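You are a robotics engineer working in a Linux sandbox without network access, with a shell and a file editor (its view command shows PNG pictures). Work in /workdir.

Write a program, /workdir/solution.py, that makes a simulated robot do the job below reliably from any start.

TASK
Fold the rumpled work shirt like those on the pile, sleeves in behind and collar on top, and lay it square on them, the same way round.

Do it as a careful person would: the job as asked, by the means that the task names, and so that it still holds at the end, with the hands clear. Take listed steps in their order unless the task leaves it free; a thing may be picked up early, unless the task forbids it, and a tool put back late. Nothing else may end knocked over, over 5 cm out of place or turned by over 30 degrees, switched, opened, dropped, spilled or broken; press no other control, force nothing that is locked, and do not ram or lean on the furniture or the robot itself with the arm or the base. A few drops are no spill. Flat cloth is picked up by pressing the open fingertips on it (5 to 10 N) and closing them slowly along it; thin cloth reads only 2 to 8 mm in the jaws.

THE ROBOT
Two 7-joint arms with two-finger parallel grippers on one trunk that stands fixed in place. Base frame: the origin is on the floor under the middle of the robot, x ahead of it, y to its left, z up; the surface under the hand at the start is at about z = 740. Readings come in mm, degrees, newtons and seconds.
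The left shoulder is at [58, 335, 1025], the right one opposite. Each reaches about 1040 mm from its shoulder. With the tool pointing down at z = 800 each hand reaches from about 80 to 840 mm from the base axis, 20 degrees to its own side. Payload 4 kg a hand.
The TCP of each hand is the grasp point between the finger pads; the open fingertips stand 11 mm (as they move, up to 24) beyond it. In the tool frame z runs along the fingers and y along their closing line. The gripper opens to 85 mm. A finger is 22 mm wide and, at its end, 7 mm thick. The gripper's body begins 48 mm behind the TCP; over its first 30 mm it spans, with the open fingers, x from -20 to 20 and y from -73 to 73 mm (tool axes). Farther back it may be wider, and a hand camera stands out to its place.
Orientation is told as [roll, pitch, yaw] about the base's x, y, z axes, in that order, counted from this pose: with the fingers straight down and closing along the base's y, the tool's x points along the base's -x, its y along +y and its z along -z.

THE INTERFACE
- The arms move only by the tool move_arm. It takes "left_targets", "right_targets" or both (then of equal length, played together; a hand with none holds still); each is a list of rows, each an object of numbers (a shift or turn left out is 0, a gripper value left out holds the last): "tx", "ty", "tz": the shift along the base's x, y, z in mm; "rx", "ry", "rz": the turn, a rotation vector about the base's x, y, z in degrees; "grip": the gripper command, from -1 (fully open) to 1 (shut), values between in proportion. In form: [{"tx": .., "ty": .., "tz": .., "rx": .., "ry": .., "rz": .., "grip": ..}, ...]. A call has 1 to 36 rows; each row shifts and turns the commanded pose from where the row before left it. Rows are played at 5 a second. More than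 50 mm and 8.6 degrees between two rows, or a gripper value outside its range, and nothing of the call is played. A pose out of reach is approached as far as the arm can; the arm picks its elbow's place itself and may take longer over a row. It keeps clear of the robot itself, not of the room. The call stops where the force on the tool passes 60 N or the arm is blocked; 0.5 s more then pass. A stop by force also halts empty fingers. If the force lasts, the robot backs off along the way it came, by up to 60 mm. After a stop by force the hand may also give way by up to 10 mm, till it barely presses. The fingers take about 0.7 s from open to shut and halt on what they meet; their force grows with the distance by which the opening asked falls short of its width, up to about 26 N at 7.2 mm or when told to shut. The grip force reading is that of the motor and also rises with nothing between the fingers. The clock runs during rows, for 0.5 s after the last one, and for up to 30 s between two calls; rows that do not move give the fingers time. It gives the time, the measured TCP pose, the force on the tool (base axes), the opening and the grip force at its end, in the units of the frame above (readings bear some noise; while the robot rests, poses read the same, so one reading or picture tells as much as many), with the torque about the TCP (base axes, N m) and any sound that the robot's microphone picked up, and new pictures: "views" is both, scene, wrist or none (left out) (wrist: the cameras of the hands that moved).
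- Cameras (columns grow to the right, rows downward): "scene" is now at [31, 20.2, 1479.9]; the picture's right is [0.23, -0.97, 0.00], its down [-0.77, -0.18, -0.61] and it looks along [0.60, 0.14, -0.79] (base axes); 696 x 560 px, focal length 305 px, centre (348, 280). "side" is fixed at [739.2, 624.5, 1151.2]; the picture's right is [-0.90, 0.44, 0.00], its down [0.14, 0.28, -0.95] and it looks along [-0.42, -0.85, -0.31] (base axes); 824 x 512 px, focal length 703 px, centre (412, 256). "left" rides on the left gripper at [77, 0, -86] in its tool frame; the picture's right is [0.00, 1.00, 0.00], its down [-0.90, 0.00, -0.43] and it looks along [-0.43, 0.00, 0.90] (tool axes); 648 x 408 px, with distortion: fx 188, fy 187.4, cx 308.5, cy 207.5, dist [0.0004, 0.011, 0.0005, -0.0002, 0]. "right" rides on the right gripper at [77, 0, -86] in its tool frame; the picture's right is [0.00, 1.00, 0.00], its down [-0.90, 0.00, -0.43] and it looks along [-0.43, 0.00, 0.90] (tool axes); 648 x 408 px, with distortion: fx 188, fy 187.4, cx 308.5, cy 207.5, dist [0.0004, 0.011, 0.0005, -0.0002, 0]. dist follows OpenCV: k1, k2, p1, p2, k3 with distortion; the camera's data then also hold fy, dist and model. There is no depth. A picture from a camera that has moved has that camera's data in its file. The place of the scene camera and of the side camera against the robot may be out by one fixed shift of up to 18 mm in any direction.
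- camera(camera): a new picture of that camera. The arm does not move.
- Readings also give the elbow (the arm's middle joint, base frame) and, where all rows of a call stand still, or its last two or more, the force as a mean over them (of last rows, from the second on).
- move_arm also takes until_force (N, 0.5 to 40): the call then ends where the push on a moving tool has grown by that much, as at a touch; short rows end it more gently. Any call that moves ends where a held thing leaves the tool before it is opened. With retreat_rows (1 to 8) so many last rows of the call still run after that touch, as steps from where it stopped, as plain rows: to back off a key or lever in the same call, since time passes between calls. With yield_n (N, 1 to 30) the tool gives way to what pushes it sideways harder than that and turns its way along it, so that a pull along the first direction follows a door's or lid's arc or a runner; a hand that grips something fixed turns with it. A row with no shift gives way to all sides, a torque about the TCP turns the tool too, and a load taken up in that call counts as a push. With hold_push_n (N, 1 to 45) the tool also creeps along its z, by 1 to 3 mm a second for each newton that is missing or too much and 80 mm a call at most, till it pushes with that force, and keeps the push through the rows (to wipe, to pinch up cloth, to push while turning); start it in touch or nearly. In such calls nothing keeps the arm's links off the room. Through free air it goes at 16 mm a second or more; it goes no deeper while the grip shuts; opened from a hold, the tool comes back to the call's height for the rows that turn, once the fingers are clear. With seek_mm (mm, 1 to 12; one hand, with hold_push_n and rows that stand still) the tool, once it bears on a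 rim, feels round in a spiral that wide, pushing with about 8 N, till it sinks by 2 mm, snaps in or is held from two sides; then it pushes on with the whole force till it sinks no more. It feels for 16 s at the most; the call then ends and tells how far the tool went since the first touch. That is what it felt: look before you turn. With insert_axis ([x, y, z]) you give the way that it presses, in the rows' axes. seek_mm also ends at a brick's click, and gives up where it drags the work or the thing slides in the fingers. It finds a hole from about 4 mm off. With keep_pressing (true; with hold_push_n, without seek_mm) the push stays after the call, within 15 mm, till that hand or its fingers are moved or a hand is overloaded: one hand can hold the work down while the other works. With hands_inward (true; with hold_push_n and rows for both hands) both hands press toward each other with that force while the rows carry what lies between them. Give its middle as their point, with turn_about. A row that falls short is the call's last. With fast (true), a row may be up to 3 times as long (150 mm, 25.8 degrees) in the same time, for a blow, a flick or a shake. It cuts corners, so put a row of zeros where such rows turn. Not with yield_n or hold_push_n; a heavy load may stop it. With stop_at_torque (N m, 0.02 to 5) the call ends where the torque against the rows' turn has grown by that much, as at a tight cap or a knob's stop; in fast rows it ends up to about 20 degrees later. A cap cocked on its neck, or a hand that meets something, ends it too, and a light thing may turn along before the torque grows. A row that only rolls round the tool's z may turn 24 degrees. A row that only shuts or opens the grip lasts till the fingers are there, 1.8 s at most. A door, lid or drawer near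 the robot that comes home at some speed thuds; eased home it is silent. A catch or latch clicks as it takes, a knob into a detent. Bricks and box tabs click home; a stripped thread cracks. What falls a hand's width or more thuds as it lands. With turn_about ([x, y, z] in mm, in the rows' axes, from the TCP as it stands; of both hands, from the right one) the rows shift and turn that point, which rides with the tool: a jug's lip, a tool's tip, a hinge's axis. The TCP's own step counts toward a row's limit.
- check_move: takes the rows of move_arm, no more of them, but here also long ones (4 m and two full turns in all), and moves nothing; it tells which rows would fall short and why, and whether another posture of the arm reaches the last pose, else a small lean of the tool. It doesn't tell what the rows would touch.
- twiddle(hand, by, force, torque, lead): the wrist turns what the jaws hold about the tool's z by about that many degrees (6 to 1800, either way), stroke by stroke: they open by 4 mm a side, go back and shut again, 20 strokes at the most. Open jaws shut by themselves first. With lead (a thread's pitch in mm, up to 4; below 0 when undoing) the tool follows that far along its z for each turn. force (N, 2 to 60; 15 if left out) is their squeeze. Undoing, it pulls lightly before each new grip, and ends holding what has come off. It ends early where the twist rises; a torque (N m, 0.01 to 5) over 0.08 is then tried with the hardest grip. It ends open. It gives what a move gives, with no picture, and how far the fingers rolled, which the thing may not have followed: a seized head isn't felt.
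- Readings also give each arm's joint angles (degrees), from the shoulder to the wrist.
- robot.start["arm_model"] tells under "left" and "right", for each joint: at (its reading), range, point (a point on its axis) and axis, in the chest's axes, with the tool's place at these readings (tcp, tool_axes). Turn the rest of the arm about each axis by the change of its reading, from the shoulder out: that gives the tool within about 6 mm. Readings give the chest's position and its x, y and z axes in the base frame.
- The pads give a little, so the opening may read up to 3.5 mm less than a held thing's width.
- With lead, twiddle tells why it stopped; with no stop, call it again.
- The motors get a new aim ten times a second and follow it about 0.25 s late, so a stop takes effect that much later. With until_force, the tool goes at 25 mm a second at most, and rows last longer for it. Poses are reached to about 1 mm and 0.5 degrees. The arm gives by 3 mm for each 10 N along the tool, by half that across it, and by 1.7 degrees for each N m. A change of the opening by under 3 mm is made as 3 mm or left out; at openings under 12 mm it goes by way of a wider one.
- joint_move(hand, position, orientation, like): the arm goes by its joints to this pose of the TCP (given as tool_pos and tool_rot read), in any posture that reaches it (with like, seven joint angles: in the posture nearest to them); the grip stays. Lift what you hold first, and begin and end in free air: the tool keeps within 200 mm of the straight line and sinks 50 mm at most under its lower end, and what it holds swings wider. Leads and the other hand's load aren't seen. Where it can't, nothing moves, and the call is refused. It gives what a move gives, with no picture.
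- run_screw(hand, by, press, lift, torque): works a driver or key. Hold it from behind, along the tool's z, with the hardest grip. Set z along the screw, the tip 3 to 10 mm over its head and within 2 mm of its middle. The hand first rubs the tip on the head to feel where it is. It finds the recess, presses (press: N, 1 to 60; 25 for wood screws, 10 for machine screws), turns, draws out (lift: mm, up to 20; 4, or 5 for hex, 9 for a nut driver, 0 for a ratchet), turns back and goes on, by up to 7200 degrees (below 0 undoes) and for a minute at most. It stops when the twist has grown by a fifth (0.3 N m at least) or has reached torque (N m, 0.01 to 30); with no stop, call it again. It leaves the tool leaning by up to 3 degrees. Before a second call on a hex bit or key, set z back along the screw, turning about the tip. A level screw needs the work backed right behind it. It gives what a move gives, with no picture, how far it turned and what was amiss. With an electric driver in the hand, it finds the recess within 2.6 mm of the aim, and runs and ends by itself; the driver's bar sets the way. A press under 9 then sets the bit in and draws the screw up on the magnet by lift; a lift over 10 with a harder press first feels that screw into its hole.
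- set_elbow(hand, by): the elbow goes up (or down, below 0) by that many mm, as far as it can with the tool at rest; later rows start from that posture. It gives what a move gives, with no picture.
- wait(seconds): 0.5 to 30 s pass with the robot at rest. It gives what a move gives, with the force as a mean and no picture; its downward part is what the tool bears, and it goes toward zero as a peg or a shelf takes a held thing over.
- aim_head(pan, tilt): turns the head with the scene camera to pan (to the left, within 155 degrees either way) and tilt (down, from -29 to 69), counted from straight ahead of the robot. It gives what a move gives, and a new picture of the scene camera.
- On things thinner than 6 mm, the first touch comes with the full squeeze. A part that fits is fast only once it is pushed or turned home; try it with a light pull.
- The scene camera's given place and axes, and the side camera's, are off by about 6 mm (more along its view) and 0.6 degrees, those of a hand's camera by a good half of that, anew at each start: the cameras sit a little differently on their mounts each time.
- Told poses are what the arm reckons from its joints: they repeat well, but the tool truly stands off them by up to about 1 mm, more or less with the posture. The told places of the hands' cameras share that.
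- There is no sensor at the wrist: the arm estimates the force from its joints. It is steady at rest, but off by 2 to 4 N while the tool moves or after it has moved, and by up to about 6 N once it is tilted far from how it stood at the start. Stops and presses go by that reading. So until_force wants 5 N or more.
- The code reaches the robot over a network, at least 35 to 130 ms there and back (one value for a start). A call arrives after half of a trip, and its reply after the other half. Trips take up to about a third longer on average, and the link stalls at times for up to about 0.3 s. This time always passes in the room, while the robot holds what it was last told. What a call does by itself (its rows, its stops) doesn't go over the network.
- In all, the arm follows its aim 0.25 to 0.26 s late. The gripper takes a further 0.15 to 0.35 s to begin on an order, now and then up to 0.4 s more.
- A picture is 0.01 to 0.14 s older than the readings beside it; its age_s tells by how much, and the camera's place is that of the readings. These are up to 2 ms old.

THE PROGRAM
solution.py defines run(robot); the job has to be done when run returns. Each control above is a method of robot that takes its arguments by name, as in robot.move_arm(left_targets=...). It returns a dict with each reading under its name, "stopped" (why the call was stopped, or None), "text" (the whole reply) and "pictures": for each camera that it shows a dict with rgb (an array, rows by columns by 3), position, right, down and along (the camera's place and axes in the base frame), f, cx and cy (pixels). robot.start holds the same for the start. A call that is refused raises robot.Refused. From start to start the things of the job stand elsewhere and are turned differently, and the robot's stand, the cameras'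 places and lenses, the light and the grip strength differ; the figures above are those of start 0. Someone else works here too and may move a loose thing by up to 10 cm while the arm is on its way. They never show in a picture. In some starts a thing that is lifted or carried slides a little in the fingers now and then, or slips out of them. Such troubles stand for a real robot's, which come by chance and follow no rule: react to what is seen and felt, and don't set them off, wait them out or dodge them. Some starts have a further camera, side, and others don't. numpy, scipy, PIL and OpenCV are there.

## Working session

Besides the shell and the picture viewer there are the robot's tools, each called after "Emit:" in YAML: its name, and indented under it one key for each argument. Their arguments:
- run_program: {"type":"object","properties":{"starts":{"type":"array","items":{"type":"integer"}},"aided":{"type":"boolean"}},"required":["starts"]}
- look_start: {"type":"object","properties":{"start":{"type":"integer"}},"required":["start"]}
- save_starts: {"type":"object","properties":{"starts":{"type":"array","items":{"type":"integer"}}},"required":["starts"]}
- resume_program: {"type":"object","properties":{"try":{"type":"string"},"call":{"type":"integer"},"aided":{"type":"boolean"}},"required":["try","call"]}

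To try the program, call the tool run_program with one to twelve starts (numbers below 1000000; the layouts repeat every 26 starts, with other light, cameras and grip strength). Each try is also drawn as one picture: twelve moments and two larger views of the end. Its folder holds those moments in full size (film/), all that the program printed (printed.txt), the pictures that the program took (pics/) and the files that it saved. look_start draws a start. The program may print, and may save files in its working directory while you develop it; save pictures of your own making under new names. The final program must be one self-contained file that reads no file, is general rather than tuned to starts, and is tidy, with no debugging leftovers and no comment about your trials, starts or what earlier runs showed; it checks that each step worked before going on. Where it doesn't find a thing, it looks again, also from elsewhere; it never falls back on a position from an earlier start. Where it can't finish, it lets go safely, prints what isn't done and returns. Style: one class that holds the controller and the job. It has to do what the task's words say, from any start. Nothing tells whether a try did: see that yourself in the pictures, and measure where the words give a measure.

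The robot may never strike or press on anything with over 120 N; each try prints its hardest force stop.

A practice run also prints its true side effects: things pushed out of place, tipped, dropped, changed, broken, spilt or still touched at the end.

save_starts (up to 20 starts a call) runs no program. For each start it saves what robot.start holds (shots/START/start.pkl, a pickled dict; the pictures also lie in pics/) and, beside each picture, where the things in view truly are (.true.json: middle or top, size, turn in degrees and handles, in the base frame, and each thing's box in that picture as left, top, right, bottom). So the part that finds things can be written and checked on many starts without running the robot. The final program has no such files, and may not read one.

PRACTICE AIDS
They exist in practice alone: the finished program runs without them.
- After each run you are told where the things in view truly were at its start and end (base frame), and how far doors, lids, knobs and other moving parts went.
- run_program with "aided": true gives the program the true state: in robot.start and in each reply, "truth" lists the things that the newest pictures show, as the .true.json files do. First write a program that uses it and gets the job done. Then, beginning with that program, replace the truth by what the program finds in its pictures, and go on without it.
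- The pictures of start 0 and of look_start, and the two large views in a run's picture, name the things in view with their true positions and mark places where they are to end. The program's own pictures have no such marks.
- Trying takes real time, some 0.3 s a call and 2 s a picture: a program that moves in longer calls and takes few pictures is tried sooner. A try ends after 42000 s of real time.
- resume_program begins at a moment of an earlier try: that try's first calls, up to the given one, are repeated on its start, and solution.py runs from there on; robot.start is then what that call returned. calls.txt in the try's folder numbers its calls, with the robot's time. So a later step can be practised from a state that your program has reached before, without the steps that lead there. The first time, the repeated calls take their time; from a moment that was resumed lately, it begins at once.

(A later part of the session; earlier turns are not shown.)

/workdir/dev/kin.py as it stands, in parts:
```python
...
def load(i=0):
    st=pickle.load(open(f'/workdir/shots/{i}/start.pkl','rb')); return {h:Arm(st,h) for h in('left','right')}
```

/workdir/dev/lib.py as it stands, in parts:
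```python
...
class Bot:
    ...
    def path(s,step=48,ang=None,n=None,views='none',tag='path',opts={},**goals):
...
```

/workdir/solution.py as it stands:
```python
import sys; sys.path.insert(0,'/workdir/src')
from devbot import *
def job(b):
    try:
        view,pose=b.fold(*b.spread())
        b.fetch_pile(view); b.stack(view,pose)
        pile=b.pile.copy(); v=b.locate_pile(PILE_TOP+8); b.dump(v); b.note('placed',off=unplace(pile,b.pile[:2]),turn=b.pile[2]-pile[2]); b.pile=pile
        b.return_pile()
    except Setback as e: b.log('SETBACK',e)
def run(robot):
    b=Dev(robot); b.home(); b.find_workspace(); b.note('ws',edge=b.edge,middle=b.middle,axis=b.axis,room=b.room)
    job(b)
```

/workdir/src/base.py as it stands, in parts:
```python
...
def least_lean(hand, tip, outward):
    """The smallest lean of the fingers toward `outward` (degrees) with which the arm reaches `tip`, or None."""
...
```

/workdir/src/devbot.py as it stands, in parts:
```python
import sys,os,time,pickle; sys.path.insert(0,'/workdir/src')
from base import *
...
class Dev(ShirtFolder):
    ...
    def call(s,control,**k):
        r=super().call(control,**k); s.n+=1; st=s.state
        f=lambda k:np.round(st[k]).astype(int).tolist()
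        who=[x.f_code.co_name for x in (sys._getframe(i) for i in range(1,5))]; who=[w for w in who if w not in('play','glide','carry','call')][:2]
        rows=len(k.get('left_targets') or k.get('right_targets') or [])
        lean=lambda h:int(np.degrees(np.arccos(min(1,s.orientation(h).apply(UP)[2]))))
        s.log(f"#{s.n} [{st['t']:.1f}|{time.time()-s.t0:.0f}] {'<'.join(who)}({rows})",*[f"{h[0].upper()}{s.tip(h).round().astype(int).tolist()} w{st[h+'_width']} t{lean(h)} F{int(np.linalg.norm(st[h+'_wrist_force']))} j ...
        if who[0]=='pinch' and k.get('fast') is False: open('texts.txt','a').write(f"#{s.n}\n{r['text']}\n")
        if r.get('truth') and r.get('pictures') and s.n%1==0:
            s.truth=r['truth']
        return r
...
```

```bash
cd /workdir; sed -n 520,715p src/base.py; cat dev/mock2.py; cat dev/mock.py
```

```text
            self.glide({other: [[440, y + 330, 1075]]}, step=120, ease=0)
        self.pinch({hand: spot}, width=50, floor=floor)
        self.carry({hand: [above((x, y), 790)]}, step=90, ease=3)
        self.carry({hand: [above((x, y), 660), above((x, max(y - 560, self.middle - 280)), 70)]}, step=60, ease=1)
        self.release({hand: np.array([0.0, -10.0])}, width=70)

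    def lay_by_diagonal(self, view):
        """Hang the shirt from the corner at its left end, take its lowest corner too, and lay it out between them."""
        x, y = self.edge + 220, self.middle - 170
        self.play({"right": [(np.array([x - 20, y - 260, 1030]), Rotation.from_euler("z", 180, degrees=True), -1.0)]}, fast=True)
        self.pinch({"left": view.rim(view.farthest([0, 1]), give=40)})
        self.carry({"left": [above((x, y), 860)]}, step=90, ease=3)
        self.carry({"left": [above((x, y + 10), 770), above((x, y + 380), 420)]}, step=60, ease=1)
        tail = self.shirt_in(*top_view([self.call("camera", camera="right")["pictures"]["right"]], TABLE + 4))
        self.pinch({"right": tail.rim(tail.farthest([0, -1]), give=40)})
        half, far = min(360.0, self.room / 2 - 30), min(self.edge + 530, 850.0)
        ends = {"left": np.array([far, self.middle + half]), "right": np.array([far, self.middle - half])}
        self.lay(ends, 530)
        return list(ends.values())

    def lay_by_side(self, view, pose, sign):
        """Take one side by its shoulder and hem corner and lay the shirt along the table, collar to the left."""
        shoulder = np.array([235.0, 587.0] if sign < 0 else [290.0, 560.0])
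        near = view.outline[np.linalg.norm(view.outline - place(pose, (240 * sign, 0)), axis=1) < 110]
        corner = near[(near @ place((0, 0, pose[2]), (0.6 * sign, -1))).argmax()] if len(near) else place(pose, (240 * sign, 0))
        spots = {"left": view.rim(place(pose, shoulder * [sign, 1]), give=30), "right": view.rim(corner, give=40)}
        self.pinch(spots)
        target = (self.axis, self.middle - 330, 90)
        ends = {"left": place(target, shoulder - (4, 22)), "right": place(target, (228, 18))}
        self.lay(ends, 365 + shoulder[0] / 2 + 110, turn=wrap(90 - heading(spots["left"][0] - spots["right"][0])) / 2)

    def flat_pose(self, view):
        """The shirt's pose if it lies smooth and face down with its collar to the left, else None."""
        points, normals = sample(whole(SHIRT))
        body = np.abs(points[:, 0]) < 241
        guess = search(view.depth, view.outline, (points[body], normals[body]), np.zeros(2), range(66, 120, 6))[0]
        pose, corners, neck, cost = view.frame(guess, 200)
        widths = [np.ptp(view.edges(pose, along)) for along in (40, 200, 330)]
        self.note("flat?", pose=pose, collar=cost, length=np.linalg.norm(neck[:2] - pose[:2]), skew=wrap(neck[2] - pose[2]),
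                  hem=wrap(heading(corners[-1] - corners[1]) - 90 - pose[2]), widths=widths, up=view.face_up(pose),
                  creases=view.creases(pose, FOLD, 30, 600))
        flat = (cost < 6 and 620 < np.linalg.norm(neck[:2] - pose[:2]) < 680 and abs(wrap(neck[2] - pose[2])) < 9
                and abs(wrap(heading(corners[-1] - corners[1]) - 90 - pose[2])) < 8 and min(widths) > 425
                and view.creases(pose, FOLD, 30, 600) < 0.03 and not view.face_up(pose))
        return pose if flat else None

    def spread(self):
        """Lay the shirt flat and face down, collar to the left; returns its view and pose."""
        ends = []
        for _ in range(8):
            view = self.survey()
            pose = self.flat_pose(view)
            if pose is not None:
                return view, pose
            sides = []
            for sign in (1, -1):
                pose, cost = view.side(sign)
                expected = any(np.linalg.norm(place(pose, (240 * sign, 0)) - end) < 130 for end in ends)
                self.note("side", sign=sign, pose=pose, cost=cost, expected=expected, up=view.face_up(pose))
                if cost < (20 if expected else 9.5):
                    sides.append((cost - 6 * (view.face_up(pose) == (sign < 0)), sign, pose))
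            _, sign, pose = min(sides, key=lambda side: side[0], default=(0, 0, None))
            if sign and abs(wrap(pose[2] - 90)) < 100:
                self.lay_by_side(view, pose, sign)
                ends = [np.array([self.axis + 240, self.middle - 330])]
                continue
            if sign:
                self.trail(view.rim(place(pose, (240 * sign, 0)), give=40), 0.5)
            else:
                middle = np.unravel_index(view.depth.argmax(), MAP_X.shape)
                self.trail((np.array([MAP_X[middle], MAP_Y[middle]]), 90.0, 90.0), 4.5)
            ends = self.lay_by_diagonal(self.survey())
        raise Setback("the shirt would not lie flat")

    # ---- folding ----

    def fold_over(self, spots, targets, rise, pull_in):
        """Swing the pinched edge over in an arc from `spots` to `targets`."""
        inward = unit(spots["left"] - spots["right"]) * pull_in / 2
        ways = {}
        for hand, nearer in zip(HANDS, (-inward, inward)):
            middle, radius = (spots[hand] + targets[hand]) / 2 + nearer, (spots[hand] - targets[hand]) / 2
            ways[hand] = [above(middle + radius * np.cos(angle), rise + 0.8 * np.linalg.norm(radius) * np.sin(angle))
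                          for angle in np.radians([25, 50, 75, 105, 130, 155, 180])]
        self.carry(ways, step=max(36.0, min(46.0, np.linalg.norm(radius) / 5)), ease=1)

    def fold_side(self, view, pose, sign):
        corner = view.farthest(place((0, 0, pose[2]), (sign, -1.3)))
        spots = {"left": view.rim(place(pose, (285 * sign, 565)), give=30), "right": view.rim(corner, give=40)}
        self.pinch(spots, lift=15)
        held = {hand: spot[0] for hand, spot in spots.items()}
        targets = {hand: place(pose, unplace(pose, xy) * [-1, 1] + [sign * (2 * FOLD + 4), 0]) for hand, xy in held.items()}
        self.fold_over(held, targets, 14, 16)
        self.release({hand: place((0, 0, pose[2]), (-30 * sign, 0)) for hand in HANDS})

    def fold_hem(self, view, pose, corners, length):
        along = toward(pose[2])
        across = np.array([along[1], -along[0]])
        spots = {sign: (corner + 16 * along - 24 * sign * across, pose[2] + 180 + 25 * sign, 40.0) for sign, corner in corners.items()}
        far, near = min((HANDS, HANDS[::-1]), key=lambda hands: max(
            self.pinch_pose(hand, *spots[sign], 3.0)[3] for hand, sign in zip(hands, (1, -1))) + 8 * (hands[0] == "right"))
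        self.pinch({far: spots[1], near: spots[-1]}, width=50, floor=2.0, scoop=4, lift=20)
        drag = max(0.0, place(pose, (0, 620))[1] - 430)
        held = {far: spots[1][0] - drag * along, near: spots[-1][0] - drag * along}
        if drag:
            self.carry({hand: [above(spots[sign][0] + 8 * along, 70), above(held[hand] + 8 * along, 70)]
                        for hand, sign in ((far, 1), (near, -1))}, ease=1)
        reach = 2 * (length + 20 - FOLDED_LENGTH) - 2 * 16
        self.fold_over(held, {hand: xy + reach * along for hand, xy in held.items()}, 22, 0)
        self.release({hand: 25 * along for hand in HANDS})
        return np.append(pose[:2] - drag * along, pose[2])

    def fold(self, view, pose):
        for sign in (1, -1):
            self.fold_side(view, pose, sign)
            view = self.survey(7)
            self.note("sides", edges=[view.edges(pose, a) for a in (40, 150, 300, 450, 570)], neck=unplace(pose, view.frame(pose, 120)[2][:2]))
        pose, corners, neck, cost = view.frame(pose, 120)
        pose = self.fold_hem(view, pose, corners, np.linalg.norm(neck[:2] - pose[:2]))
        view = self.survey(12)
        self.note("package", edges=[view.edges(pose, a) for a in (330, 400, 500, 570)], ends=np.percentile(unplace(pose, view.outline)[:, 1], [2, 99.5]))
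        return view, pose

    # ---- stacking ----

    def slide_pile(self, target, lean=0.0):
        """Push the pile sideways to `target` with the right hand's spread fingertips, low on its side."""
        way = target - self.pile[:2]
        across = place((0, 0, self.pile[2]), (1, 0))
        normal = heading(across * np.sign(way @ across))
        slant = np.clip(wrap(heading(way) - normal), -25, 25)
        push = toward(normal + slant)
        contact = self.pile[:2] - push * (FOLD + 11) / np.cos(np.radians(slant))
        start, distance = contact - 40 * push, way @ push
        self.yaw["right"] = yaw_for("right", contact + way / 2, self.pile[2])

        def low(xy, height=0.0):
            turn = attitude("right", above(xy, 0), self.yaw["right"])
            if lean and least_lean("right", above(xy, 0) - WRIST_TO_TIPS * np.radians(lean) * np.append(push, 0), push) == 0:
                turn = leaning(toward(normal), lean) * Rotation.from_euler("z", self.yaw["right"], degrees=True)
            return above(xy, height - 1 + np.abs(turn.as_matrix()[2, :2]) @ [11, 42]), turn, opening(70)

        first = low(start)
        self.play({"right": [(first[0] + 150 * first[1].apply(UP), *first[1:])]}, fast=True)
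        marks = np.append([-25, -12, 0, 12], np.linspace(30, max(distance - 10, 30), 2 + int(distance / 36)))
        marks = np.append(marks[marks < distance], distance)
        self.play({"right": [low(start, 15), first] + [low(contact + mark * push) for mark in marks]
                   + [low(contact + (distance - 40) * push, height) for height in (5, 150)]})
        self.pile = np.append(self.pile[:2] + distance * push, self.pile[2])

    def fetch_pile(self, view):
        """Slide the pile toward the folded shirt if the left hand could not otherwise reach its far corner."""
        self.locate_pile()
        corner = place(self.pile, (-115, 125)) - SHOULDER["left"][:2]
        wanted = -corner[1] - np.sqrt(max(800.0 ** 2 - corner[0] ** 2, 0))
        room = view.outline[:, 1].min() - place(self.pile, whole(FOLDED))[:, 1].max() - 45
        if min(wanted, room) > 30:
            if self.pile_home is None:
                self.pile_home = self.pile[:2].copy()
            self.slide_pile(self.pile[:2] + [0, min(wanted, room)])
            self.locate_pile()

    def return_pile(self):
        for _ in range(3):
            if self.pile_home is None or abs(self.pile_home[1] - self.pile[1]) < 20:
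                return
            self.slide_pile(self.pile_home, lean=15.0 * (self.pile_home[1] < self.pile[1]))
            self.locate_pile(PILE_TOP + 8)

    def stack(self, view, pose):
        """Pick the folded shirt up by its shoulders and hem, turn its front to the robot and lay it on the pile."""
        pose, _, neck, _ = view.frame(pose, 120)
        pose = np.append(neck[:2] - place((0, 0, pose[2]), SHIRT[-1]), pose[2])
        sides = view.edges(pose, 590)
        across = {"left": sides[1] - 22, "right": sides[0] + 22}
        self.note("stack", pose=pose, sides=sides)
        self.pinch({"left": (place(pose, (across["left"], 611)), pose[2], 25.0),
                    "right": (place(pose, (across["right"], 611)), pose[2] + 25, 25.0)}, width=60, floor=2.0, scoop=7, lift=30)
        hang = 345.0
        middle = place(pose, (0, 400))
        self.carry({hand: [above(place(pose, (across[hand], along)), height) for along, height in ((540, 190), (400, hang))]
                    for hand in HANDS})
        start = place(self.pile, (0, -185))
        turn = wrap(self.pile[2] + 180 - pose[2])
        yaws = {hand: min(self.yaw[hand] + wrap(self.pile[2] + 270 - self.yaw[hand]),
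                          heading(self.pile[:2] - SHOULDER[hand][:2]) + 290) for hand in HANDS}
        self.carry({hand: [above(place((*(middle + (start - middle) * done), pose[2] + turn * done), (across[hand], 0)), hang + 40 * done)
                           for done in np.linspace(0.2, 1, 5)] for hand in HANDS}, yaws=yaws, ease=4)
        lift = PILE_TOP - TABLE
        self.carry({hand: [above(place(self.pile, (-across[hand], along)), lift + height)
                           for along, height in ((-183, 275), (-165, 245), (40, 80), (108, 24))] for hand in HANDS},
                   step=36, ease=2, views="scene")
        self.release({"left": place((0, 0, self.pile[2]), (-8, 55)), "right": place((0, 0, self.pile[2]), (8, 55))}, width=30)

    def note(self, what, **facts):
        pass
"""kinematic dry run of the job with drawn shirt states: reach, joint limits, clearance between arms"""
import sys,os; sys.path[:0]=['/workdir/dev','/workdir/src','/workdir']
from mock import Mock,kin
from devbot import *
import solution
LAY={1:(322,392,(676,-653,8)),3:(362,442,(688,-643,-11)),6:(270,242,(572,-747,16)),8:(220,392,(534,-698,17)),10:(270,940,(540,-139,7)),18:(322,880,(599,-58,-2)),22:(366,342,(640,-737,-10)),21:(268,342,(624,-582,14)),5:(220,792,(503,-158,-16)),11:(220,442,(457,-483,10)),25:(270,742,(573,-236,22)),20:(318,292,(612,-725,-8))}
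def segd(a,b,c,d):
    t=np.linspace(0,1,8)[:,None]; return np.linalg.norm((a+(b-a)*t)[:,None]-(c+(d-c)*t)[None],axis=-1).min()
class M(Mock):
    def caps(s,h):
        p,R,P,_=s.arm[h].fk(s.q[h]); f=lambda *v:p+R@np.array(v,float); g=22+s.st[h+'_width']*.4
        return [(P[1],P[3],50),(P[3],P[5],46),(P[5],f(0,0,-120),46),(f(0,-g,-65),f(0,g,-65),22),(f(77,-10,-90),f(77,10,-90),22),(f(0,0,-50),f(0,0,10),14)]
    def move_arm(s,left_targets=None,right_targets=None,**kw):
        n=len(left_targets or right_targets); assert n<=36; text=''; best=(1e9,)
        for k in range(n):
            r=super().move_arm(left_targets and left_targets[k:k+1],right_targets and right_targets[k:k+1],**kw); s.st['t']-=.6
            if r['text'] and not text: text=f'row {k} '+r['text']
            A,B=s.caps('left'),s.caps('right')
            best=min(best,min((segd(a[0],a[1],b[0],b[1])-a[2]-b[2],k,i,j) for i,a in enumerate(A) for j,b in enumerate(B)))
        if best[0]<45: text+=f'CLOSE {best[0]:.0f} {best[1:]}\n'
        j7=max(abs(s.q[h][6]) for h in s.q)
        if j7>150: text+=f'CLOSE j7 {j7:.0f}\n'
        return s.out(.6,text)
class D(Dev):
    def draw(s,poly,text=None):
        m=region(poly); c=np.full(m.shape+(3,),110,np.float32); c[m]=(55,95,150); b=m*np.float32(1)
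        if text is not None:
            t=region(text); c[t]=200; b[t]=0
        return View(c,b,outlines(m,100)[0])
    def survey(s,*a):
        s.scan({"left": s.middle + 210, "right": s.middle - 210}); s.k+=1; P=(s.axis,s.middle-330,90); S=whole(SHIRT); x=s.edge+240
        box=lambda x0,x1,y0,y1:[(x0,y0),(x1,y0),(x1,y1),(x0,y1)]
        if s.k==1: return s.draw(np.array(box(x-90,x+90,s.middle-90,s.middle+90)))
        if s.k==2: y=min(s.middle+280,600); return s.draw(np.array([(x,y+20),(x-60,y-300),(x,y-560),(x+60,y-300)]))
        if s.k==3:
            far=min(s.edge+530,850); h=np.array([far,s.middle-360]); p=np.array([0,0,139.]); p[:2]=h-place(p,(-240,0))
            return s.draw(place(p,np.vstack([SHIRT[1:]*[-1,1],SHIRT[:4:-1],[(300,480)]])),place(p,box(-60,60,460,480)))
        if s.k==5: S[:,0]=np.minimum(S[:,0],FOLD)
        if s.k>=6: S[:,0]=np.clip(S[:,0],-FOLD,FOLD)
        if s.k==7: S[:,1]=np.maximum(S[:,1],300); P=(s.axis,min(s.middle-330,430-620),90)
        return s.draw(place(P,S))
    def shirt_in(s,c,b): x,y=s.edge+220,s.middle-170; return s.draw(np.array([(x,y),(x-60,y+300),(x+60,y+300)]))
    def locate_pile(s,*a):
        y=s.pile[1]
        if s.tip("left")[1] < y + 400: s.glide({"left": [[480, y + 440, 1075]]}, step=120, ease=0)
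        s.scan({"right": max(y, -640.0)}); return s.draw(place(s.pile,whole(FOLDED)))
    def dump(s,v): pass
for i in (map(int,sys.argv[1:]) if sys.argv[1:] else LAY):
    d=f'/tmp/mock_start{i}'; os.makedirs(d,exist_ok=True); os.chdir(d)
    if os.path.exists('log.txt'): os.remove('log.txt')
    m=M(i); b=D(m); b.k=0; b.home(); b.edge,left,pile=LAY[i]; b.pile=np.array(pile,float)
    right=place(b.pile,whole(FOLDED))[:,1].max()+8; b.room=left-right
    b.middle=float(np.clip(100,min(right+380,(left+right)/2),max(left-380,(left+right)/2))); b.axis=max(b.edge+290,545.)
    solution.job(b); print('==',i,'t',round(m.st['t']),'middle',round(b.middle),flush=True); os.system("grep -E 'reach|CLOSE|SETB' log.txt | sed 's/ w[0-9.]* / /g; s/ F0//g' | cut -c1-230")
"""kinematic stand-in for the robot, to catch coding errors before a slow run"""
import sys,pickle,json,os,numpy as np
sys.path.insert(0,'/workdir/dev'); sys.path.insert(0,'/workdir')
from scipy.spatial.transform import Rotation as Rot
import kin
class Refused(Exception): pass
class Mock:
    Refused=Refused
    def __init__(s,i):
        s.start=pickle.load(open(f'/workdir/shots/{i}/start.pkl','rb'))
        s.start['truth']=json.load(open(f'/workdir/shots/{i}/pics/000_scene.true.json'))['things']
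        s.st=dict(s.start); s.arm=kin.load(i); s.q={h:np.array(s.start[h+'_joint angles']) for h in s.arm}
    def out(s,dt,text='',pics=True):
        s.st['t']+=dt; s.st['text']=text
        for h in s.arm:
            p,R,P,_=s.arm[h].fk(s.q[h]); s.st[h+'_tool_pos']=p.round(1).tolist(); s.st[h+'_tool_rot']=Rot.from_matrix(R@kin.R0.T).as_euler('xyz',degrees=True).tolist()
            s.st[h+'_joint angles']=s.q[h].round(0).tolist(); s.st[h+'_elbow']=P[3].tolist()
        r=dict(s.st)
        if not pics: r['pictures']={}
        return r
    def joint_move(s,hand,position,orientation,like):
        s.q[hand],e,a=s.arm[hand].ik(np.array(position,float),Rot.from_euler('xyz',orientation,degrees=True),like); return s.out(8,pics=False)
    def move_arm(s,left_targets=None,right_targets=None,views='none',fast=False,**kw):
        text='';n=0
        if left_targets and right_targets: assert len(left_targets)==len(right_targets)
        for h,rows in (('left',left_targets),('right',right_targets)):
            if not rows: continue
            assert 1<=len(rows)<=36; n=len(rows)
            p=np.array(s.st[h+'_tool_pos']); r=Rot.from_euler('xyz',s.st[h+'_tool_rot'],degrees=True)
            for k,row in enumerate(rows):
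                d=np.array([row.get(a,0) for a in('tx','ty','tz')]); w=np.array([row.get(a,0) for a in('rx','ry','rz')])
                assert np.linalg.norm(d)<=(150 if fast else 50) and np.linalg.norm(w)<=(25.8 if fast else 8.6),(k,row)
                assert -1<=row.get('grip',0)<=1
                p=p+d; r=Rot.from_rotvec(w,degrees=True)*r
                s.q[h],e,a=s.arm[h].ik(p,r,s.q[h])
                if e>3 or a>2: text+=f'{h} out of reach row {k} {e:.0f} {a:.0f} {s.q[h].round()}\n'
                if 'grip' in row: s.st[h+'_width']=max(4,(1-row['grip'])*42.5)
        return s.out(n*.2+.6,text,views not in('none',None))
    def aim_head(s,pan,tilt): return s.out(1)
    def camera(s,camera): return s.out(.1)
    def wait(s,seconds): return s.out(seconds,pics=False)
if __name__=='__main__':
    import solution
    for i in map(int,sys.argv[1:]):
        d=f'/tmp/mock_start{i}'; os.makedirs(d,exist_ok=True); os.chdir(d)
        if os.path.exists('log.txt'): os.remove('log.txt')
        m=Mock(i); solution.run(m); print(i,'t',m.st['t']); os.system("grep reach log.txt | cut -c1-260")
```

```bash
cd /workdir; python3 - <<'E'
import re
s=open('src/devbot.py').read()
s=s.replace("who=[x.f_code.co_name for x in (sys._getframe(i) for i in range(1,5))]; who=[w for w in who if w not in('play','glide','carry','call')][:2]",
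"who=[x.name for x in traceback.extract_stack()[::-1]]; who=[w for w in who if w not in('play','glide','carry','call')][:2]")
s=s.replace("import sys,os,time,pickle;","import sys,os,time,pickle,traceback;")
open('src/devbot.py','w').write(s)
E
nproc; time python3 dev/mock2.py 6 18 22 2>&1 | tail -60
```

```text
2
== 6 t 52 middle -138
#21 [51.9|1] lay<lay_by_diagonal(21) L[213, 238, 1411] t121 j3,7:-36,46 R[234, -478, 1422] t119 j3,7:-19,111  row 12 left out of reach row 0 9 0 [ 31. -67.   1. 145.  12.   3. -38.]
SETBACK the left hand fell short
== 18 t 130 middle 470
#45 [96.3|2] pinch<fold_hem(4) L[727, 150, 842] t3 j3,7:46,-32 R[497, 150, 842] t3 j3,7:-25,-83  CLOSE -50 (3, 1, 1)
#46 [98.1|2] pinch<fold_hem(6) L[724, 156, 762] t3 j3,7:46,-28 R[500, 156, 762] t4 j3,7:-23,-85  CLOSE -56 (0, 1, 1)
#47 [100.7|2] fold_hem<fold(10) L[724, -166, 810] t22 j3,7:44,-48 R[500, -166, 810] t0 j3,7:-26,-65  CLOSE -64 (1, 1, 2)
#48 [104.9|2] fold_over<fold_hem(18) L[723, 395, 762] t0 j3,7:44,0 R[500, 394, 762] t25 j3,7:-23,-92  CLOSE -61 (13, 0, 1)
#49 [106.5|2] release<fold_hem(5) L[723, 420, 852] t0 j3,7:45,-1 R[499, 419, 852] t29 j3,7:-24,-92  CLOSE -29 (4, 0, 1)
#50 [107.7|2] scan<survey(3) L[472, 680, 1075] t0 j3,7:46,56 R[472, 260, 1075] t19 j3,7:-30,-62  CLOSE 20 (0, 0, 2)
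#54 [112.3|2] pinch<stack(4) L[725, 434, 841] t7 j3,7:38,25 R[458, 392, 833] t29 j3,7:-30,-40  CLOSE -37 (3, 0, 1)
#55 [114.1|2] pinch<stack(6) L[726, 422, 772] t6 j3,7:37,27 R[498, 421, 776] t29 j3,7:-32,-29  CLOSE -29 (0, 0, 1)
#56 [117.1|2] stack<job(12) L[725, 211, 1085] t13 j3,7:45,0 R[498, 210, 1085] t16 j3,7:-45,-11  CLOSE -54 (5, 0, 1)
#57 [120.9|2] stack<job(16) L[418, 63, 1125] t0 j3,7:66,-89 R[410, -165, 1125] t0 j3,7:-68,44  CLOSE -18 (0, 1, 2)
== 22 t 50 middle -38
#21 [50.3|1] lay<lay_by_diagonal(16) L[270, 321, 1417] t119 j3,7:-26,74 R[277, -390, 1420] t119 j3,7:-21,87  row 13 left out of reach row 0 6 0 [  4. -64.   1. 145.   9.  -0.  -8.] right out of reach row 0 5 0 [-13. -62.   1. 145.
SETBACK the left hand fell short
real	0m4.176s
user	0m4.046s
sys	0m0.274s
```

```bash
cd /workdir; cat dev/exp007.py; cat dev/kin.py; python3 - <<'E'
import sys; sys.path.insert(0,'src')
from base import *
print('     ',*[f'{r:4d}' for r in range(150,1000,50)])
for z in range(1650,730,-50):
    print(z,*[f"{(lambda v:'   .' if v is None else f'{v:4.0f}')(least_lean('left',np.array([58+r,335,z],float),np.array([1.,0])))}" for r in range(150,1000,50)])
E
ls runs
```

```text
import sys,os; sys.path.insert(0,'/workdir/dev')
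from lib import *
def normal(o,p,r=45):
    q=o[np.linalg.norm(o-p[:2],axis=1)<r]
    import cv2
    g=np.stack(np.meshgrid(np.arange(-r,r+1,5),np.arange(-r,r+1,5)),-1).reshape(-1,2); g=g[np.hypot(*g.T)<=r]
    ins=np.array([cv2.pointPolygonTest(o.astype(np.float32),tuple(map(float,p[:2]+x)),False)>0 for x in g])
    return -unit(g[ins].mean(0)+1e-6)
def snap(o,p): return o[np.linalg.norm(o-p[:2],axis=1).argmin()]
def grab(b,pl,pr,inset=10):
    g={}
    for h,p in zip(HANDS,(pl,pr)):
        p=snap(b.o,p); d=normal(b.o,p); g[h]=(p-d*inset,ang(d))
    b.pinch(**g)
def lay(b,yc,span,L,x0,sgn,turn=0,back=0):
    def at(x,z): return P(x,yc+span/2,z),P(x,yc-span/2,z)
    a=at(x0,TZ+L+40)
    b.glide(step=85,left=[a[0]],right=[a[1]],views='scene',tag='hang',yaws={h:b.yaw[h]+turn for h in HANDS})
    if back:
        f=x0+sgn*(L-back+10)
        pts=[at(x0+sgn*25,TZ+L-10),at(f,TZ+back-5),at(f-sgn*back*.6,TZ+back*.6),at(f-sgn*(back-10),TZ+12)]; sgn=-sgn
    else: pts=[at(x0+sgn*25,TZ+L-10),at(x0+sgn*(L*.8),TZ+L*.25),at(x0+sgn*(L+15),TZ+8)]
    b.glide(left=[p[0] for p in pts],right=[p[1] for p in pts],tag='lay',ease=1)
    b.wipe(left=P(sgn,.5,0),right=P(sgn,-.5,0))
def along(o,p,toward,d):
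    i=np.linalg.norm(o-p[:2],axis=1).argmin(); c=[]
    for sg in (1,-1):
        j=i
        while np.linalg.norm(o[j%len(o)]-o[i])<d: j+=sg
        c.append(o[j%len(o)])
    return min(c,key=lambda q:np.linalg.norm(q-toward[:2]))
def batch(b):
    b.home()
    T=b.shirt(); c=np.array(T['centre']); k=[0,7,13,15,17,9].index(b.start)
    yc=60; edge={0:310,7:210,13:210,15:260,17:210,9:360}[b.start]; xc=edge+300
    h,o,sg=('right','left',1) if k%2==0 else ('left','right',-1)
    b.carry(step=110,**{o:[P(470,yc+sg*350,1100)]})
    b.head(5,40)
    n=np.array(T['neck'])-c; a=np.arctan2(n[1],n[0])+np.radians(84)
    p=c+np.array([np.cos(a),np.sin(a),0])*95
    b.pinch(**{h:(p,np.degrees(a))},w=50,thick=6)
    b.glide(step=90,**{h:[P(xc,yc+sg*270,TZ+650)]},tag='lift')
    b.glide(**{h:[P(xc,yc+sg*250,TZ+570),P(xc,yc-sg*230,TZ+160)]},tag='line',ease=1)
    r=b.carry(step=120,**{o:[P(xc,yc+sg*290,950)]},views='wrist')
    S,C=mosaic([r['pictures'][o]]); b.o=outline(S,[xc,yc+sg*150]); tip_=b.o[np.linalg.norm(b.o-b.tips(h)[:2],axis=1).argmax()] if False else b.o[(b.o[:,1]*sg).argmax()]
    d=normal(b.o,tip_); b.pinch(**{o:(tip_-d*12,ang(d))})
    if k in (0,1,4): lay(b,yc,585,420,edge+560,-1)
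    else: lay(b,yc,585,420,edge+90,1)
    b.survey(edge,yc); oc=b.corners(); neck=np.array(b.shirt()['neck'])
    far=b.o[np.abs(b.o[:,0]-oc[1][0]).argmax()]
    if k<2: pair,span,L=[oc[2],oc[3]],640,500
    elif k<4: pair,span,L=[along(b.o,snap(b.o,oc[2]),neck,135),oc[1]],545,570
    else: pair,span,L=[oc[2],oc[1]],490,600
    pair.sort(key=lambda p:-p[1]); grab(b,*pair)
    turn=wrap(90-ang(b.tips('left')-b.tips('right')))
    lay(b,yc,span,L,edge+40,1,turn=turn*.5)
    b.survey(edge,yc)
def frame(b):
    oc=b.corners(); c=(oc[0]+oc[1])/2; a=unit((oc[1]-oc[0])*[1,1,0]); u=P(a[1],-a[0],0); c[2]=TZ
    return lambda x,y,z=0:c+a*x+u*y+P(0,0,z),a,u
def fold(b,sg):
    F,a,u=b.F; oc=b.corners(); near,far=('right','left') if sg>0 else ('left','right')
    H=snap(b.o,oc[1] if sg>0 else oc[0]); U=snap(b.o,oc[2] if sg>0 else oc[3])
    H=H-a[:2]*sg*10+u[:2]*18; U=U-a[:2]*sg*10-u[:2]*25
    for h,p in ((near,H),(far,U)): b.yaw[h]=b.yaw[h]
    b.pinch(**{near:(H,ang(a)),far:(U,ang(a))},lift=15)
    ways={}
    for h,p in ((near,H),(far,U)):
        q=P(*p,TZ)-F(0,0); x,y=q@a,q@u; r=abs(x)-140-12
        ways[h]=[F(sg*(140+r*np.cos(t)),y,10+.85*r*np.sin(t)+(4 if sg<0 else 0)) for t in np.radians([25,50,75,105,130,155,180])]
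    b.glide(step=35,ease=1,tag='fold',**ways)
    b.wipe(**{h:-a*sg for h in HANDS},far=35)
def resumed(b):
    edge,yc=210,30
    b.yaw={h:180. for h in HANDS}
    b.head(5,40); b.survey(edge,yc); oc=b.corners()
    grab(b,oc[1],oc[0])
    lay(b,yc,460,590,edge+640,-1); b.survey(edge,yc)
    b.F=frame(b); F,a,u=b.F
    fold(b,1); b.survey(edge,yc); fold(b,-1); b.survey(edge,yc)
    pl,pr=snap(b.o,F(122,600)),snap(b.o,F(-122,600))
    b.pinch(left=(pl-u[:2]*12,ang(u)),right=(pr-u[:2]*12,ang(u)),thick=4,lift=20)
    w=np.linalg.norm(pl-pr); at=lambda x,z:(P(x,yc+w/2,TZ+z),P(x,yc-w/2,TZ+z))
    pts=[at(edge+450,380),at(edge+300,590)]
    b.glide(left=[p[0] for p in pts],right=[p[1] for p in pts],views='scene',tag='hang')
    pts=[at(edge+325,540),at(edge+540,345),at(edge+400,300),at(edge+250,160),at(edge+185,14)]
    b.glide(left=[p[0] for p in pts],right=[p[1] for p in pts],tag='drape',ease=1)
    b.wipe(left=P(-1,0,0),right=P(-1,0,0)); b.survey(edge,yc)
    p=snap(b.o,P(edge+400,yc-200,0))
    b.pinch(right=(p+[0,14],90),thick=6,lift=15,w=55)
    b.glide(step=30,right=[P(p[0],p[1]-170,TZ+25)],tag='drag',views='scene')
    b.wipe(right=P(0,-1,0),w=35); b.survey(edge,yc)
def run(robot):
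    b=Bot3(robot); b.log('wall',time.time())
    (resumed if robot.start['t']>0 else batch)(b)
    b.log('wall',time.time())
import numpy as np, pickle
from scipy.spatial.transform import Rotation as Rot
R0=np.diag([-1.,1,-1])
def rodr(a,t):
    K=np.array([[0,-a[2],a[1]],[a[2],0,-a[0]],[-a[1],a[0],0]]); return np.eye(3)+np.sin(t)*K+(1-np.cos(t))*K@K
class Arm:
    def __init__(s,start,h):
        m=start['arm_model'][h]; s.c=np.array(start['chest position'])
        s.q0=np.array(m['at']); s.lim=np.array(m['range']); s.P=np.array(m['point'])+s.c
        s.A=np.array(m['axis']); s.A/=np.linalg.norm(s.A,axis=1)[:,None]
        s.tcp=np.array(m['tcp'])+s.c; s.T=np.array(m['tool_axes']).T
    def fk(s,q):
        R=np.eye(3); t=np.zeros(3); P=[];A=[]
        for i in range(7):
            p=R@s.P[i]+t; a=R@s.A[i]; P.append(p);A.append(a)
            Q=rodr(a,np.radians(q[i]-s.q0[i])); R=Q@R; t=Q@(t-p)+p
        return R@s.tcp+t,R@s.T,np.array(P),np.array(A)
    def ik(s,p,rot,q,it=60,null=0.0):
        Rt=rot.as_matrix()@R0; q=np.array(q,float)
        for k in range(it):
            x,R,P,A=s.fk(q)
            e=np.r_[(p-x)/300,Rot.from_matrix(Rt@R.T).as_rotvec()]
            if np.linalg.norm(e)<1e-3: break
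            J=np.vstack([np.cross(A,x-P).T/300,A.T])
            e=e*min(1,0.3/np.linalg.norm(e))
            w=np.ones(7)
            for _ in range(3):
                Jw=J*w; dq=np.degrees(w*(Jw.T@np.linalg.solve(Jw@Jw.T+2e-3*np.eye(6),e)))
                bad=((q+dq<s.lim[:,0])|(q+dq>s.lim[:,1]))&(w>0.05)
                if not bad.any(): break
                w[bad]=0.03
            q=np.clip(q+dq,s.lim[:,0],s.lim[:,1])
        x,R,P,A=s.fk(q)
        return q,np.linalg.norm(p-x),np.degrees(Rot.from_matrix(Rt@R.T).magnitude())
def load(i=0):
    st=pickle.load(open(f'/workdir/shots/{i}/start.pkl','rb')); return {h:Arm(st,h) for h in('left','right')}
       150  200  250  300  350  400  450  500  550  600  650  700  750  800  850  900  950
1650    .    .    .    .    .    .  106   78   81   84   87   92   98  107    .    .    .
1600    .    .    .    .    .    .   68   70   72   75   79   84   89   96  107    .    .
1550    .    .    .    .    .    .   59   61   64   67   71   76   81   87   96  110    .
1500    .    .    .    .    .   48   50   53   56   60   64   68   73   79   87   97    .
1450    .    .    .    .   41   41   41   44   48   52   56   61   66   72   79   88  103
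1400    .    .    .    .   34   34   34   36   40   44   49   54   59   65   72   81   92
1350    .    .    .   28   26   26   27   29   31   37   42   47   53   59   66   74   84
1300    .    .    .   20   19   19   20   22   24   29   35   41   47   53   60   68   77
1250    .    .   13   11   11   11   13   15   18   22   28   34   41   47   54   62   72
1200    .    5    3    2    2    3    5    8   11   15   22   28   35   42   49   57   66
1150    0    0    0    0    0    0    0    1    5    9   16   23   30   37   45   53   62
1100    0    0    0    0    0    0    0    0    0    4   10   18   25   33   40   48   58
1050    0    0    0    0    0    0    0    0    0    0    5   13   21   29   36   45   54
1000    0    0    0    0    0    0    0    0    0    0    1    9   17   25   33   42   51
950    0    0    0    0    0    0    0    0    0    0    0    6   14   22   30   39   49
900   -3    0    0    0    0    0    0    0    0    0    0    3   11   19   28   37   47
850  -12   -3    0    0    0    0    0    0    0    0    0    0    9   17   26   35   45
800  -18   -8    0    0    0    0    0    0    0    0    0    0    7   16   25   34   45
750  -20  -11   -2    0    0    0    0    0    0    0    0    0    6   15   24   34   45
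003_start0
004_start0
004_start1
004_start10
004_start14
004_start16
004_start2
004_start22
004_start3
004_start4
004_start5
004_start6
004_start7
005_start0
005_start14
005_start15
005_start17
005_start23
005_start9
006_start0
006_start11
006_start13
006_start15
006_start17
006_start7
007_start0
007_start13
007_start15
007_start17
007_start7
007_start9
008_start7
009_start22
009_start24
009_start4
010_start24
010_start4
011_start1
011_start10
011_start12
011_start18
011_start19
011_start2
011_start20
011_start21
011_start22
011_start3
011_start6
011_start8
```

```bash
cd /workdir; for s in 17 13 15 9; do echo == $s; grep -n -E 'hang|lay' runs/007_start$s/log.txt | cut -c1-260; done; python3 - <<'E'
import pickle,numpy as np
st=pickle.load(open('shots/0/start.pkl','rb'))
for h in('left','right'):
    m=st['arm_model'][h]; print(h,m['range']); print(np.round(m['point']).tolist()); print(np.round(m['axis'],2).tolist())
E
sed -n 60,156p dev/lib.py
```

```text
== 17
16:#12 [49.7|1312s] hang(9) L[758, 351, 1219] w3.6 F[0, -3, 0] R[758, -234, 1219] w2.3 F[0, 3, 0] 
18:#13 [53.8|1432s] lay(17) L[335, 353, 770] w3.6 F[3, -2, 0] R[336, -233, 771] w2.3 F[2, 2, 2] 
26:#19 [72.8|1946s] hang(14) L[237, 306, 1398] w3.3 F[2, 0, -1] R[240, -192, 1398] w3.3 F[-2, 1, -1] 
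28:#20 [77.7|2094s] lay(21) L[859, 306, 770] w3.3 F[-1, -1, 3] R[858, -186, 770] w3.3 F[-4, 0, 2] 
== 13
16:#12 [46.4|1260s] hang(9) L[298, 352, 1222] w4.4 F[2, -2, -1] R[299, -232, 1222] w3.1 F[1, 3, -1] 
18:#13 [50.2|1344s] lay(16) L[736, 352, 770] w4.4 F[0, -3, 0] R[734, -232, 772] w3.1 F[-3, 2, 5] 
26:#19 [73.0|1980s] hang(13) L[237, 333, 1368] w3.6 F[2, 0, -1] R[241, -218, 1370] w3.1 F[0, 1, -1] 
28:#20 [77.6|2118s] lay(20) L[830, 333, 770] w3.6 F[-1, -1, 2] R[830, -214, 770] w3.1 F[-2, 1, 3] 
== 15
16:#12 [40.1|1004s] hang(9) L[349, 353, 1222] w2.8 F[0, 0, 1] R[350, -232, 1222] w3.2 F[0, 2, 0] 
18:#13 [44.0|1193s] lay(16) L[783, 352, 770] w2.8 F[-2, -3, 1] R[783, -233, 771] w3.2 F[-1, 1, 1] 
26:#19 [61.6|1520s] hang(12) L[288, 325, 1370] w2.8 F[-2, -19, 2] R[290, -210, 1368] w2.8 F[0, 16, -2] 
28:#20 [66.2|1779s] lay(20) L[879, 322, 772] w2.8 F[-2, -14, -1] R[877, -203, 775] w2.8 F[-3, 14, 1] 
== 9
16:#12 [39.9|897s] hang(10) L[448, 353, 1222] w2.9 F[-1, -2, -2] R[447, -233, 1222] w3.2 F[0, 1, -1] 
18:#13 [43.8|1083s] lay(16) L[878, 352, 770] w2.9 F[-2, 0, 2] R[879, -234, 772] w3.2 F[-3, 1, 2] 
26:#19 [59.6|1387s] hang(12) L[387, 300, 1400] w2.4 F[-2, -12, -1] R[387, -183, 1398] w4.0 F[-1, 13, -2] 
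28:#20 [64.8|1629s] lay(21) L[1000, 297, 768] w2.4 F[0, -8, 0] R[1000, -179, 769] w4.0 F[-2, 10, 1] 
left [[-175.0, 175.0], [-126.0, 126.0], [-175.0, 175.0], [2.0, 145.0], [-175.0, 175.0], [-117.0, 117.0], [-175.0, 175.0]]
[[60.0, 330.0, -128.0], [58.0, 335.0, 0.0], [133.0, 368.0, 194.0], [208.0, 389.0, 390.0], [391.0, 292.0, 362.0], [485.0, 246.0, 347.0], [484.0, 246.0, 180.0]]
[[0.0, 0.0, -1.0], [-0.33, 0.94, 0.0], [0.37, 0.13, 0.92], [0.39, 0.88, -0.28], [0.89, -0.44, -0.14], [0.44, 0.9, 0.0], [0.0, 0.0, -1.0]]
right [[-175.0, 175.0], [-126.0, 126.0], [-175.0, 175.0], [2.0, 145.0], [-175.0, 175.0], [-117.0, 117.0], [-175.0, 175.0]]
[[60.0, -330.0, -128.0], [61.0, -335.0, 0.0], [143.0, -327.0, 194.0], [220.0, -308.0, 388.0], [371.0, -168.0, 352.0], [449.0, -99.0, 332.0], [449.0, -99.0, 165.0]]
[[0.0, 0.0, 1.0], [-0.17, 0.98, 0.0], [-0.39, -0.07, -0.92], [-0.62, 0.76, 0.2], [-0.74, -0.65, 0.18], [-0.66, 0.75, 0.0], [-0.0, 0.0, 1.0]]
    def shirt(s):
        for th in s.things():
            if 'rumpled' in th['name']: return th
    def home(s):
        for h in ('left','right'):
            sg=1 if h=='left' else -1
            p=[480,sg*290,1100]
            s.upd(s.r.joint_move(hand=h,position=p,orientation=[0,0,180],like=[6,20,0,75,0,85,-6 if h=='left' else 6]),'home')
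        s.J()
    def down(s,h,p,closing):
        """tool pointing down (tilted if far) with the closing line along azimuth `closing`"""
        az=azim(h,p); d=np.hypot(*(np.array(p[:2])-SH[h][:2]))
        tilt=np.degrees(np.arcsin(np.clip((d-700)/310,0,0.9)))
        spin=180+wrap(closing-90-az-180,180)
        return ori(az,tilt,spin)
    def high(s,h,p,spin=180):
        return ori(azim(h,p),float(np.interp(p[2],[950,1400,1750],[0,65,105])),spin)
    def spin(s,h):
        r=s.rot(h); z=r.apply([0,0,-1]); az=azim(h,s.pos(h))
        tilt=np.degrees(np.arccos(-z[2]))
        if tilt>5: az=np.degrees(np.arctan2(z[1],z[0]))
        return (ori(az,tilt,0).inv()*r).as_euler('xyz',degrees=True)[2]%360
def planar(d,z,t):
    t=np.radians(t); a=d-310*np.sin(t); b=z+310*np.cos(t); r=np.hypot(a,b)
    if r>728 or r<285: return None
    q4=np.degrees(np.arccos((r*r-421**2-314.4**2)/(2*421*314.4)))
    q2=np.degrees(np.arctan2(a,b)-np.arccos((r*r+421**2-314.4**2)/(2*421*r)))
    return q2,q4,180-np.degrees(t)-q2-q4
def tilt_for(h,p):
    d=np.hypot(*(np.array(p[:2])-SH[h][:2]))
    for t in sorted(range(-40,130,2),key=abs):
        q=planar(d,p[2]-1025,t)
        if q and q[1]>25 and abs(q[2])<105: return float(t)
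    return float(np.degrees(np.arctan2(d,1025-p[2])))
def pose(h,p,yaw,tmin=0):
    """yaw: heading of the tool if it stood upright"""
    az=azim(h,p); return ori(az,tilt_for(h,p),yaw-az)
def yaw_for(h,p,closing):
    az=azim(h,p); return az+180+wrap(closing-90-az-180,180)
def unit(v): v=np.array(v,float); return v/np.linalg.norm(v)
def ang(v): return float(np.degrees(np.arctan2(v[1],v[0])))
def P(x,y,z): return np.array([x,y,z],float)
class Bot2(Bot):
    yaw={'left':180.,'right':180.}
    def tips(s,h):
        return s.pos(h)+s.rot(h).apply([0,0,-1])*22
    def carry(s,step=48,views='none',tag='carry',opts={},**ways):
        """ways: hand -> list of (finger tip point, yaw or None, grip or None, min rows)"""
        goals={h:[] for h in ways}; cur={h:s.tips(h) for h in ways}
        for k in range(len(next(iter(ways.values())))):
            w={h:(tuple(ways[h][k])+(None,)*4)[:4] if isinstance(ways[h][k],tuple) else (ways[h][k],None,None,None) for h in ways}
            tgt={h:cur[h] if w[h][0] is None else np.array(w[h][0],float) for h in ways}
            yw={h:s.yaw[h] if w[h][1] is None else w[h][1] for h in ways}
            m=max(max(1,w[h][3] or 1,int(np.ceil(np.linalg.norm(tgt[h]-cur[h])/(step*.97))),int(np.ceil(abs(yw[h]-s.yaw[h])/(8 if step<=50 else 19)))) for h in ways)
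            for h in ways:
                for i in range(1,m+1):
                    q=cur[h]+(tgt[h]-cur[h])*i/m; r=pose(h,q+[0,0,22],s.yaw[h]+(yw[h]-s.yaw[h])*i/m)
                    goals[h].append((q-r.apply([0,0,-1])*22,r,w[h][2]))
                cur[h]=tgt[h]; s.yaw[h]=yw[h]
        return s.path(step=49.5 if step<=50 else 148,ang=8.5 if step<=50 else 25,views=views,tag=tag,opts=opts,**goals)
    def pinch(s,w=40,thick=2,lift=60,z=TZ,**g):
        """g: hand -> (xy, closing azimuth)"""
        over={};way={}
        for h,(p,c) in g.items():
            y=yaw_for(h,p,c); q=P(p[0],p[1],z+thick)
            over[h]=[(q+[0,0,110],y,gw(w))]
            way[h]=[q+[0,0,12],(q+[0,0,-1.5],None,None,2),(None,None,1),q+[0,0,lift]]
        s.carry(step=110,tag='over',**over)
        s.carry(tag='pinch',**way)
    def release(s,*hands,w=40,up=120):
        s.carry(tag='release',**{h:[(None,None,gw(w)),s.tips(h)+[0,0,up]] for h in hands})
    def corners(s): return np.array(s.shirt()['own_corners'],float)
from vis import mosaic,outline
HANDS=('left','right')
class Bot3(Bot2):
    def glide(s,step=48,views='none',tag='glide',ease=3,yaws={},pre={},post={},**ways):
        """both hands along polylines with eased ends; pre/post: extra way points for carry"""
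        pts={h:np.array([s.tips(h) if not pre.get(h) else pre['_'+h]]+list(ways[h])) for h in ways}
        seg=np.max([np.linalg.norm(np.diff(p,axis=0),axis=1) for p in pts.values()],axis=0); cum=np.r_[0,np.cumsum(seg)]
        n=max(2,int(np.ceil(cum[-1]/(step*.93)))+ease)
        n=max([n]+[int(abs(yaws[h]-s.yaw[h])/7)+ease for h in yaws])
        v=np.minimum(1,np.minimum(np.arange(1,n+1),np.arange(n,0,-1))/(ease+1)); u=np.cumsum(v)/v.sum()
        out={}
        for h in ways:
            q=np.stack([np.interp(u*cum[-1],cum,pts[h][:,i]) for i in range(3)],1)
            out[h]=[(q[i],s.yaw[h]+(yaws.get(h,s.yaw[h])-s.yaw[h])*u[i]) for i in range(n)]+list(post.get(h,[]))
        return s.carry(step=step,views=views,tag=tag,**out)
    def wipe(s,w=22,far=45,**g):
        s.carry(tag='wipe',**{h:[(None,None,gw(w)),(s.tips(h)+P(*unit(d[:2])*far,0),None,None,2),s.tips(h)+P(*unit(d[:2])*far,90)] for h,d in g.items()})
    def survey(s,edge,yc,near=None):
        pics=[]; xs=[edge+190,edge+480]
        if s.tips('left')[0]>edge+330: xs=xs[::-1]
        for x in xs:
            r=s.carry(step=130,views='wrist',tag='survey',left=[(P(x,yc+220,1080),180,-1)],right=[(P(x,yc-220,1080),180,-1)])
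            pics+=[r['pictures'][h] for h in HANDS]
        S,C=mosaic(pics); import cv2; cv2.imwrite(f'map{s.n:02d}.png',C[:,:,::-1])
        s.o=outline(S,s.shirt()['centre'][:2]); return s.o
```

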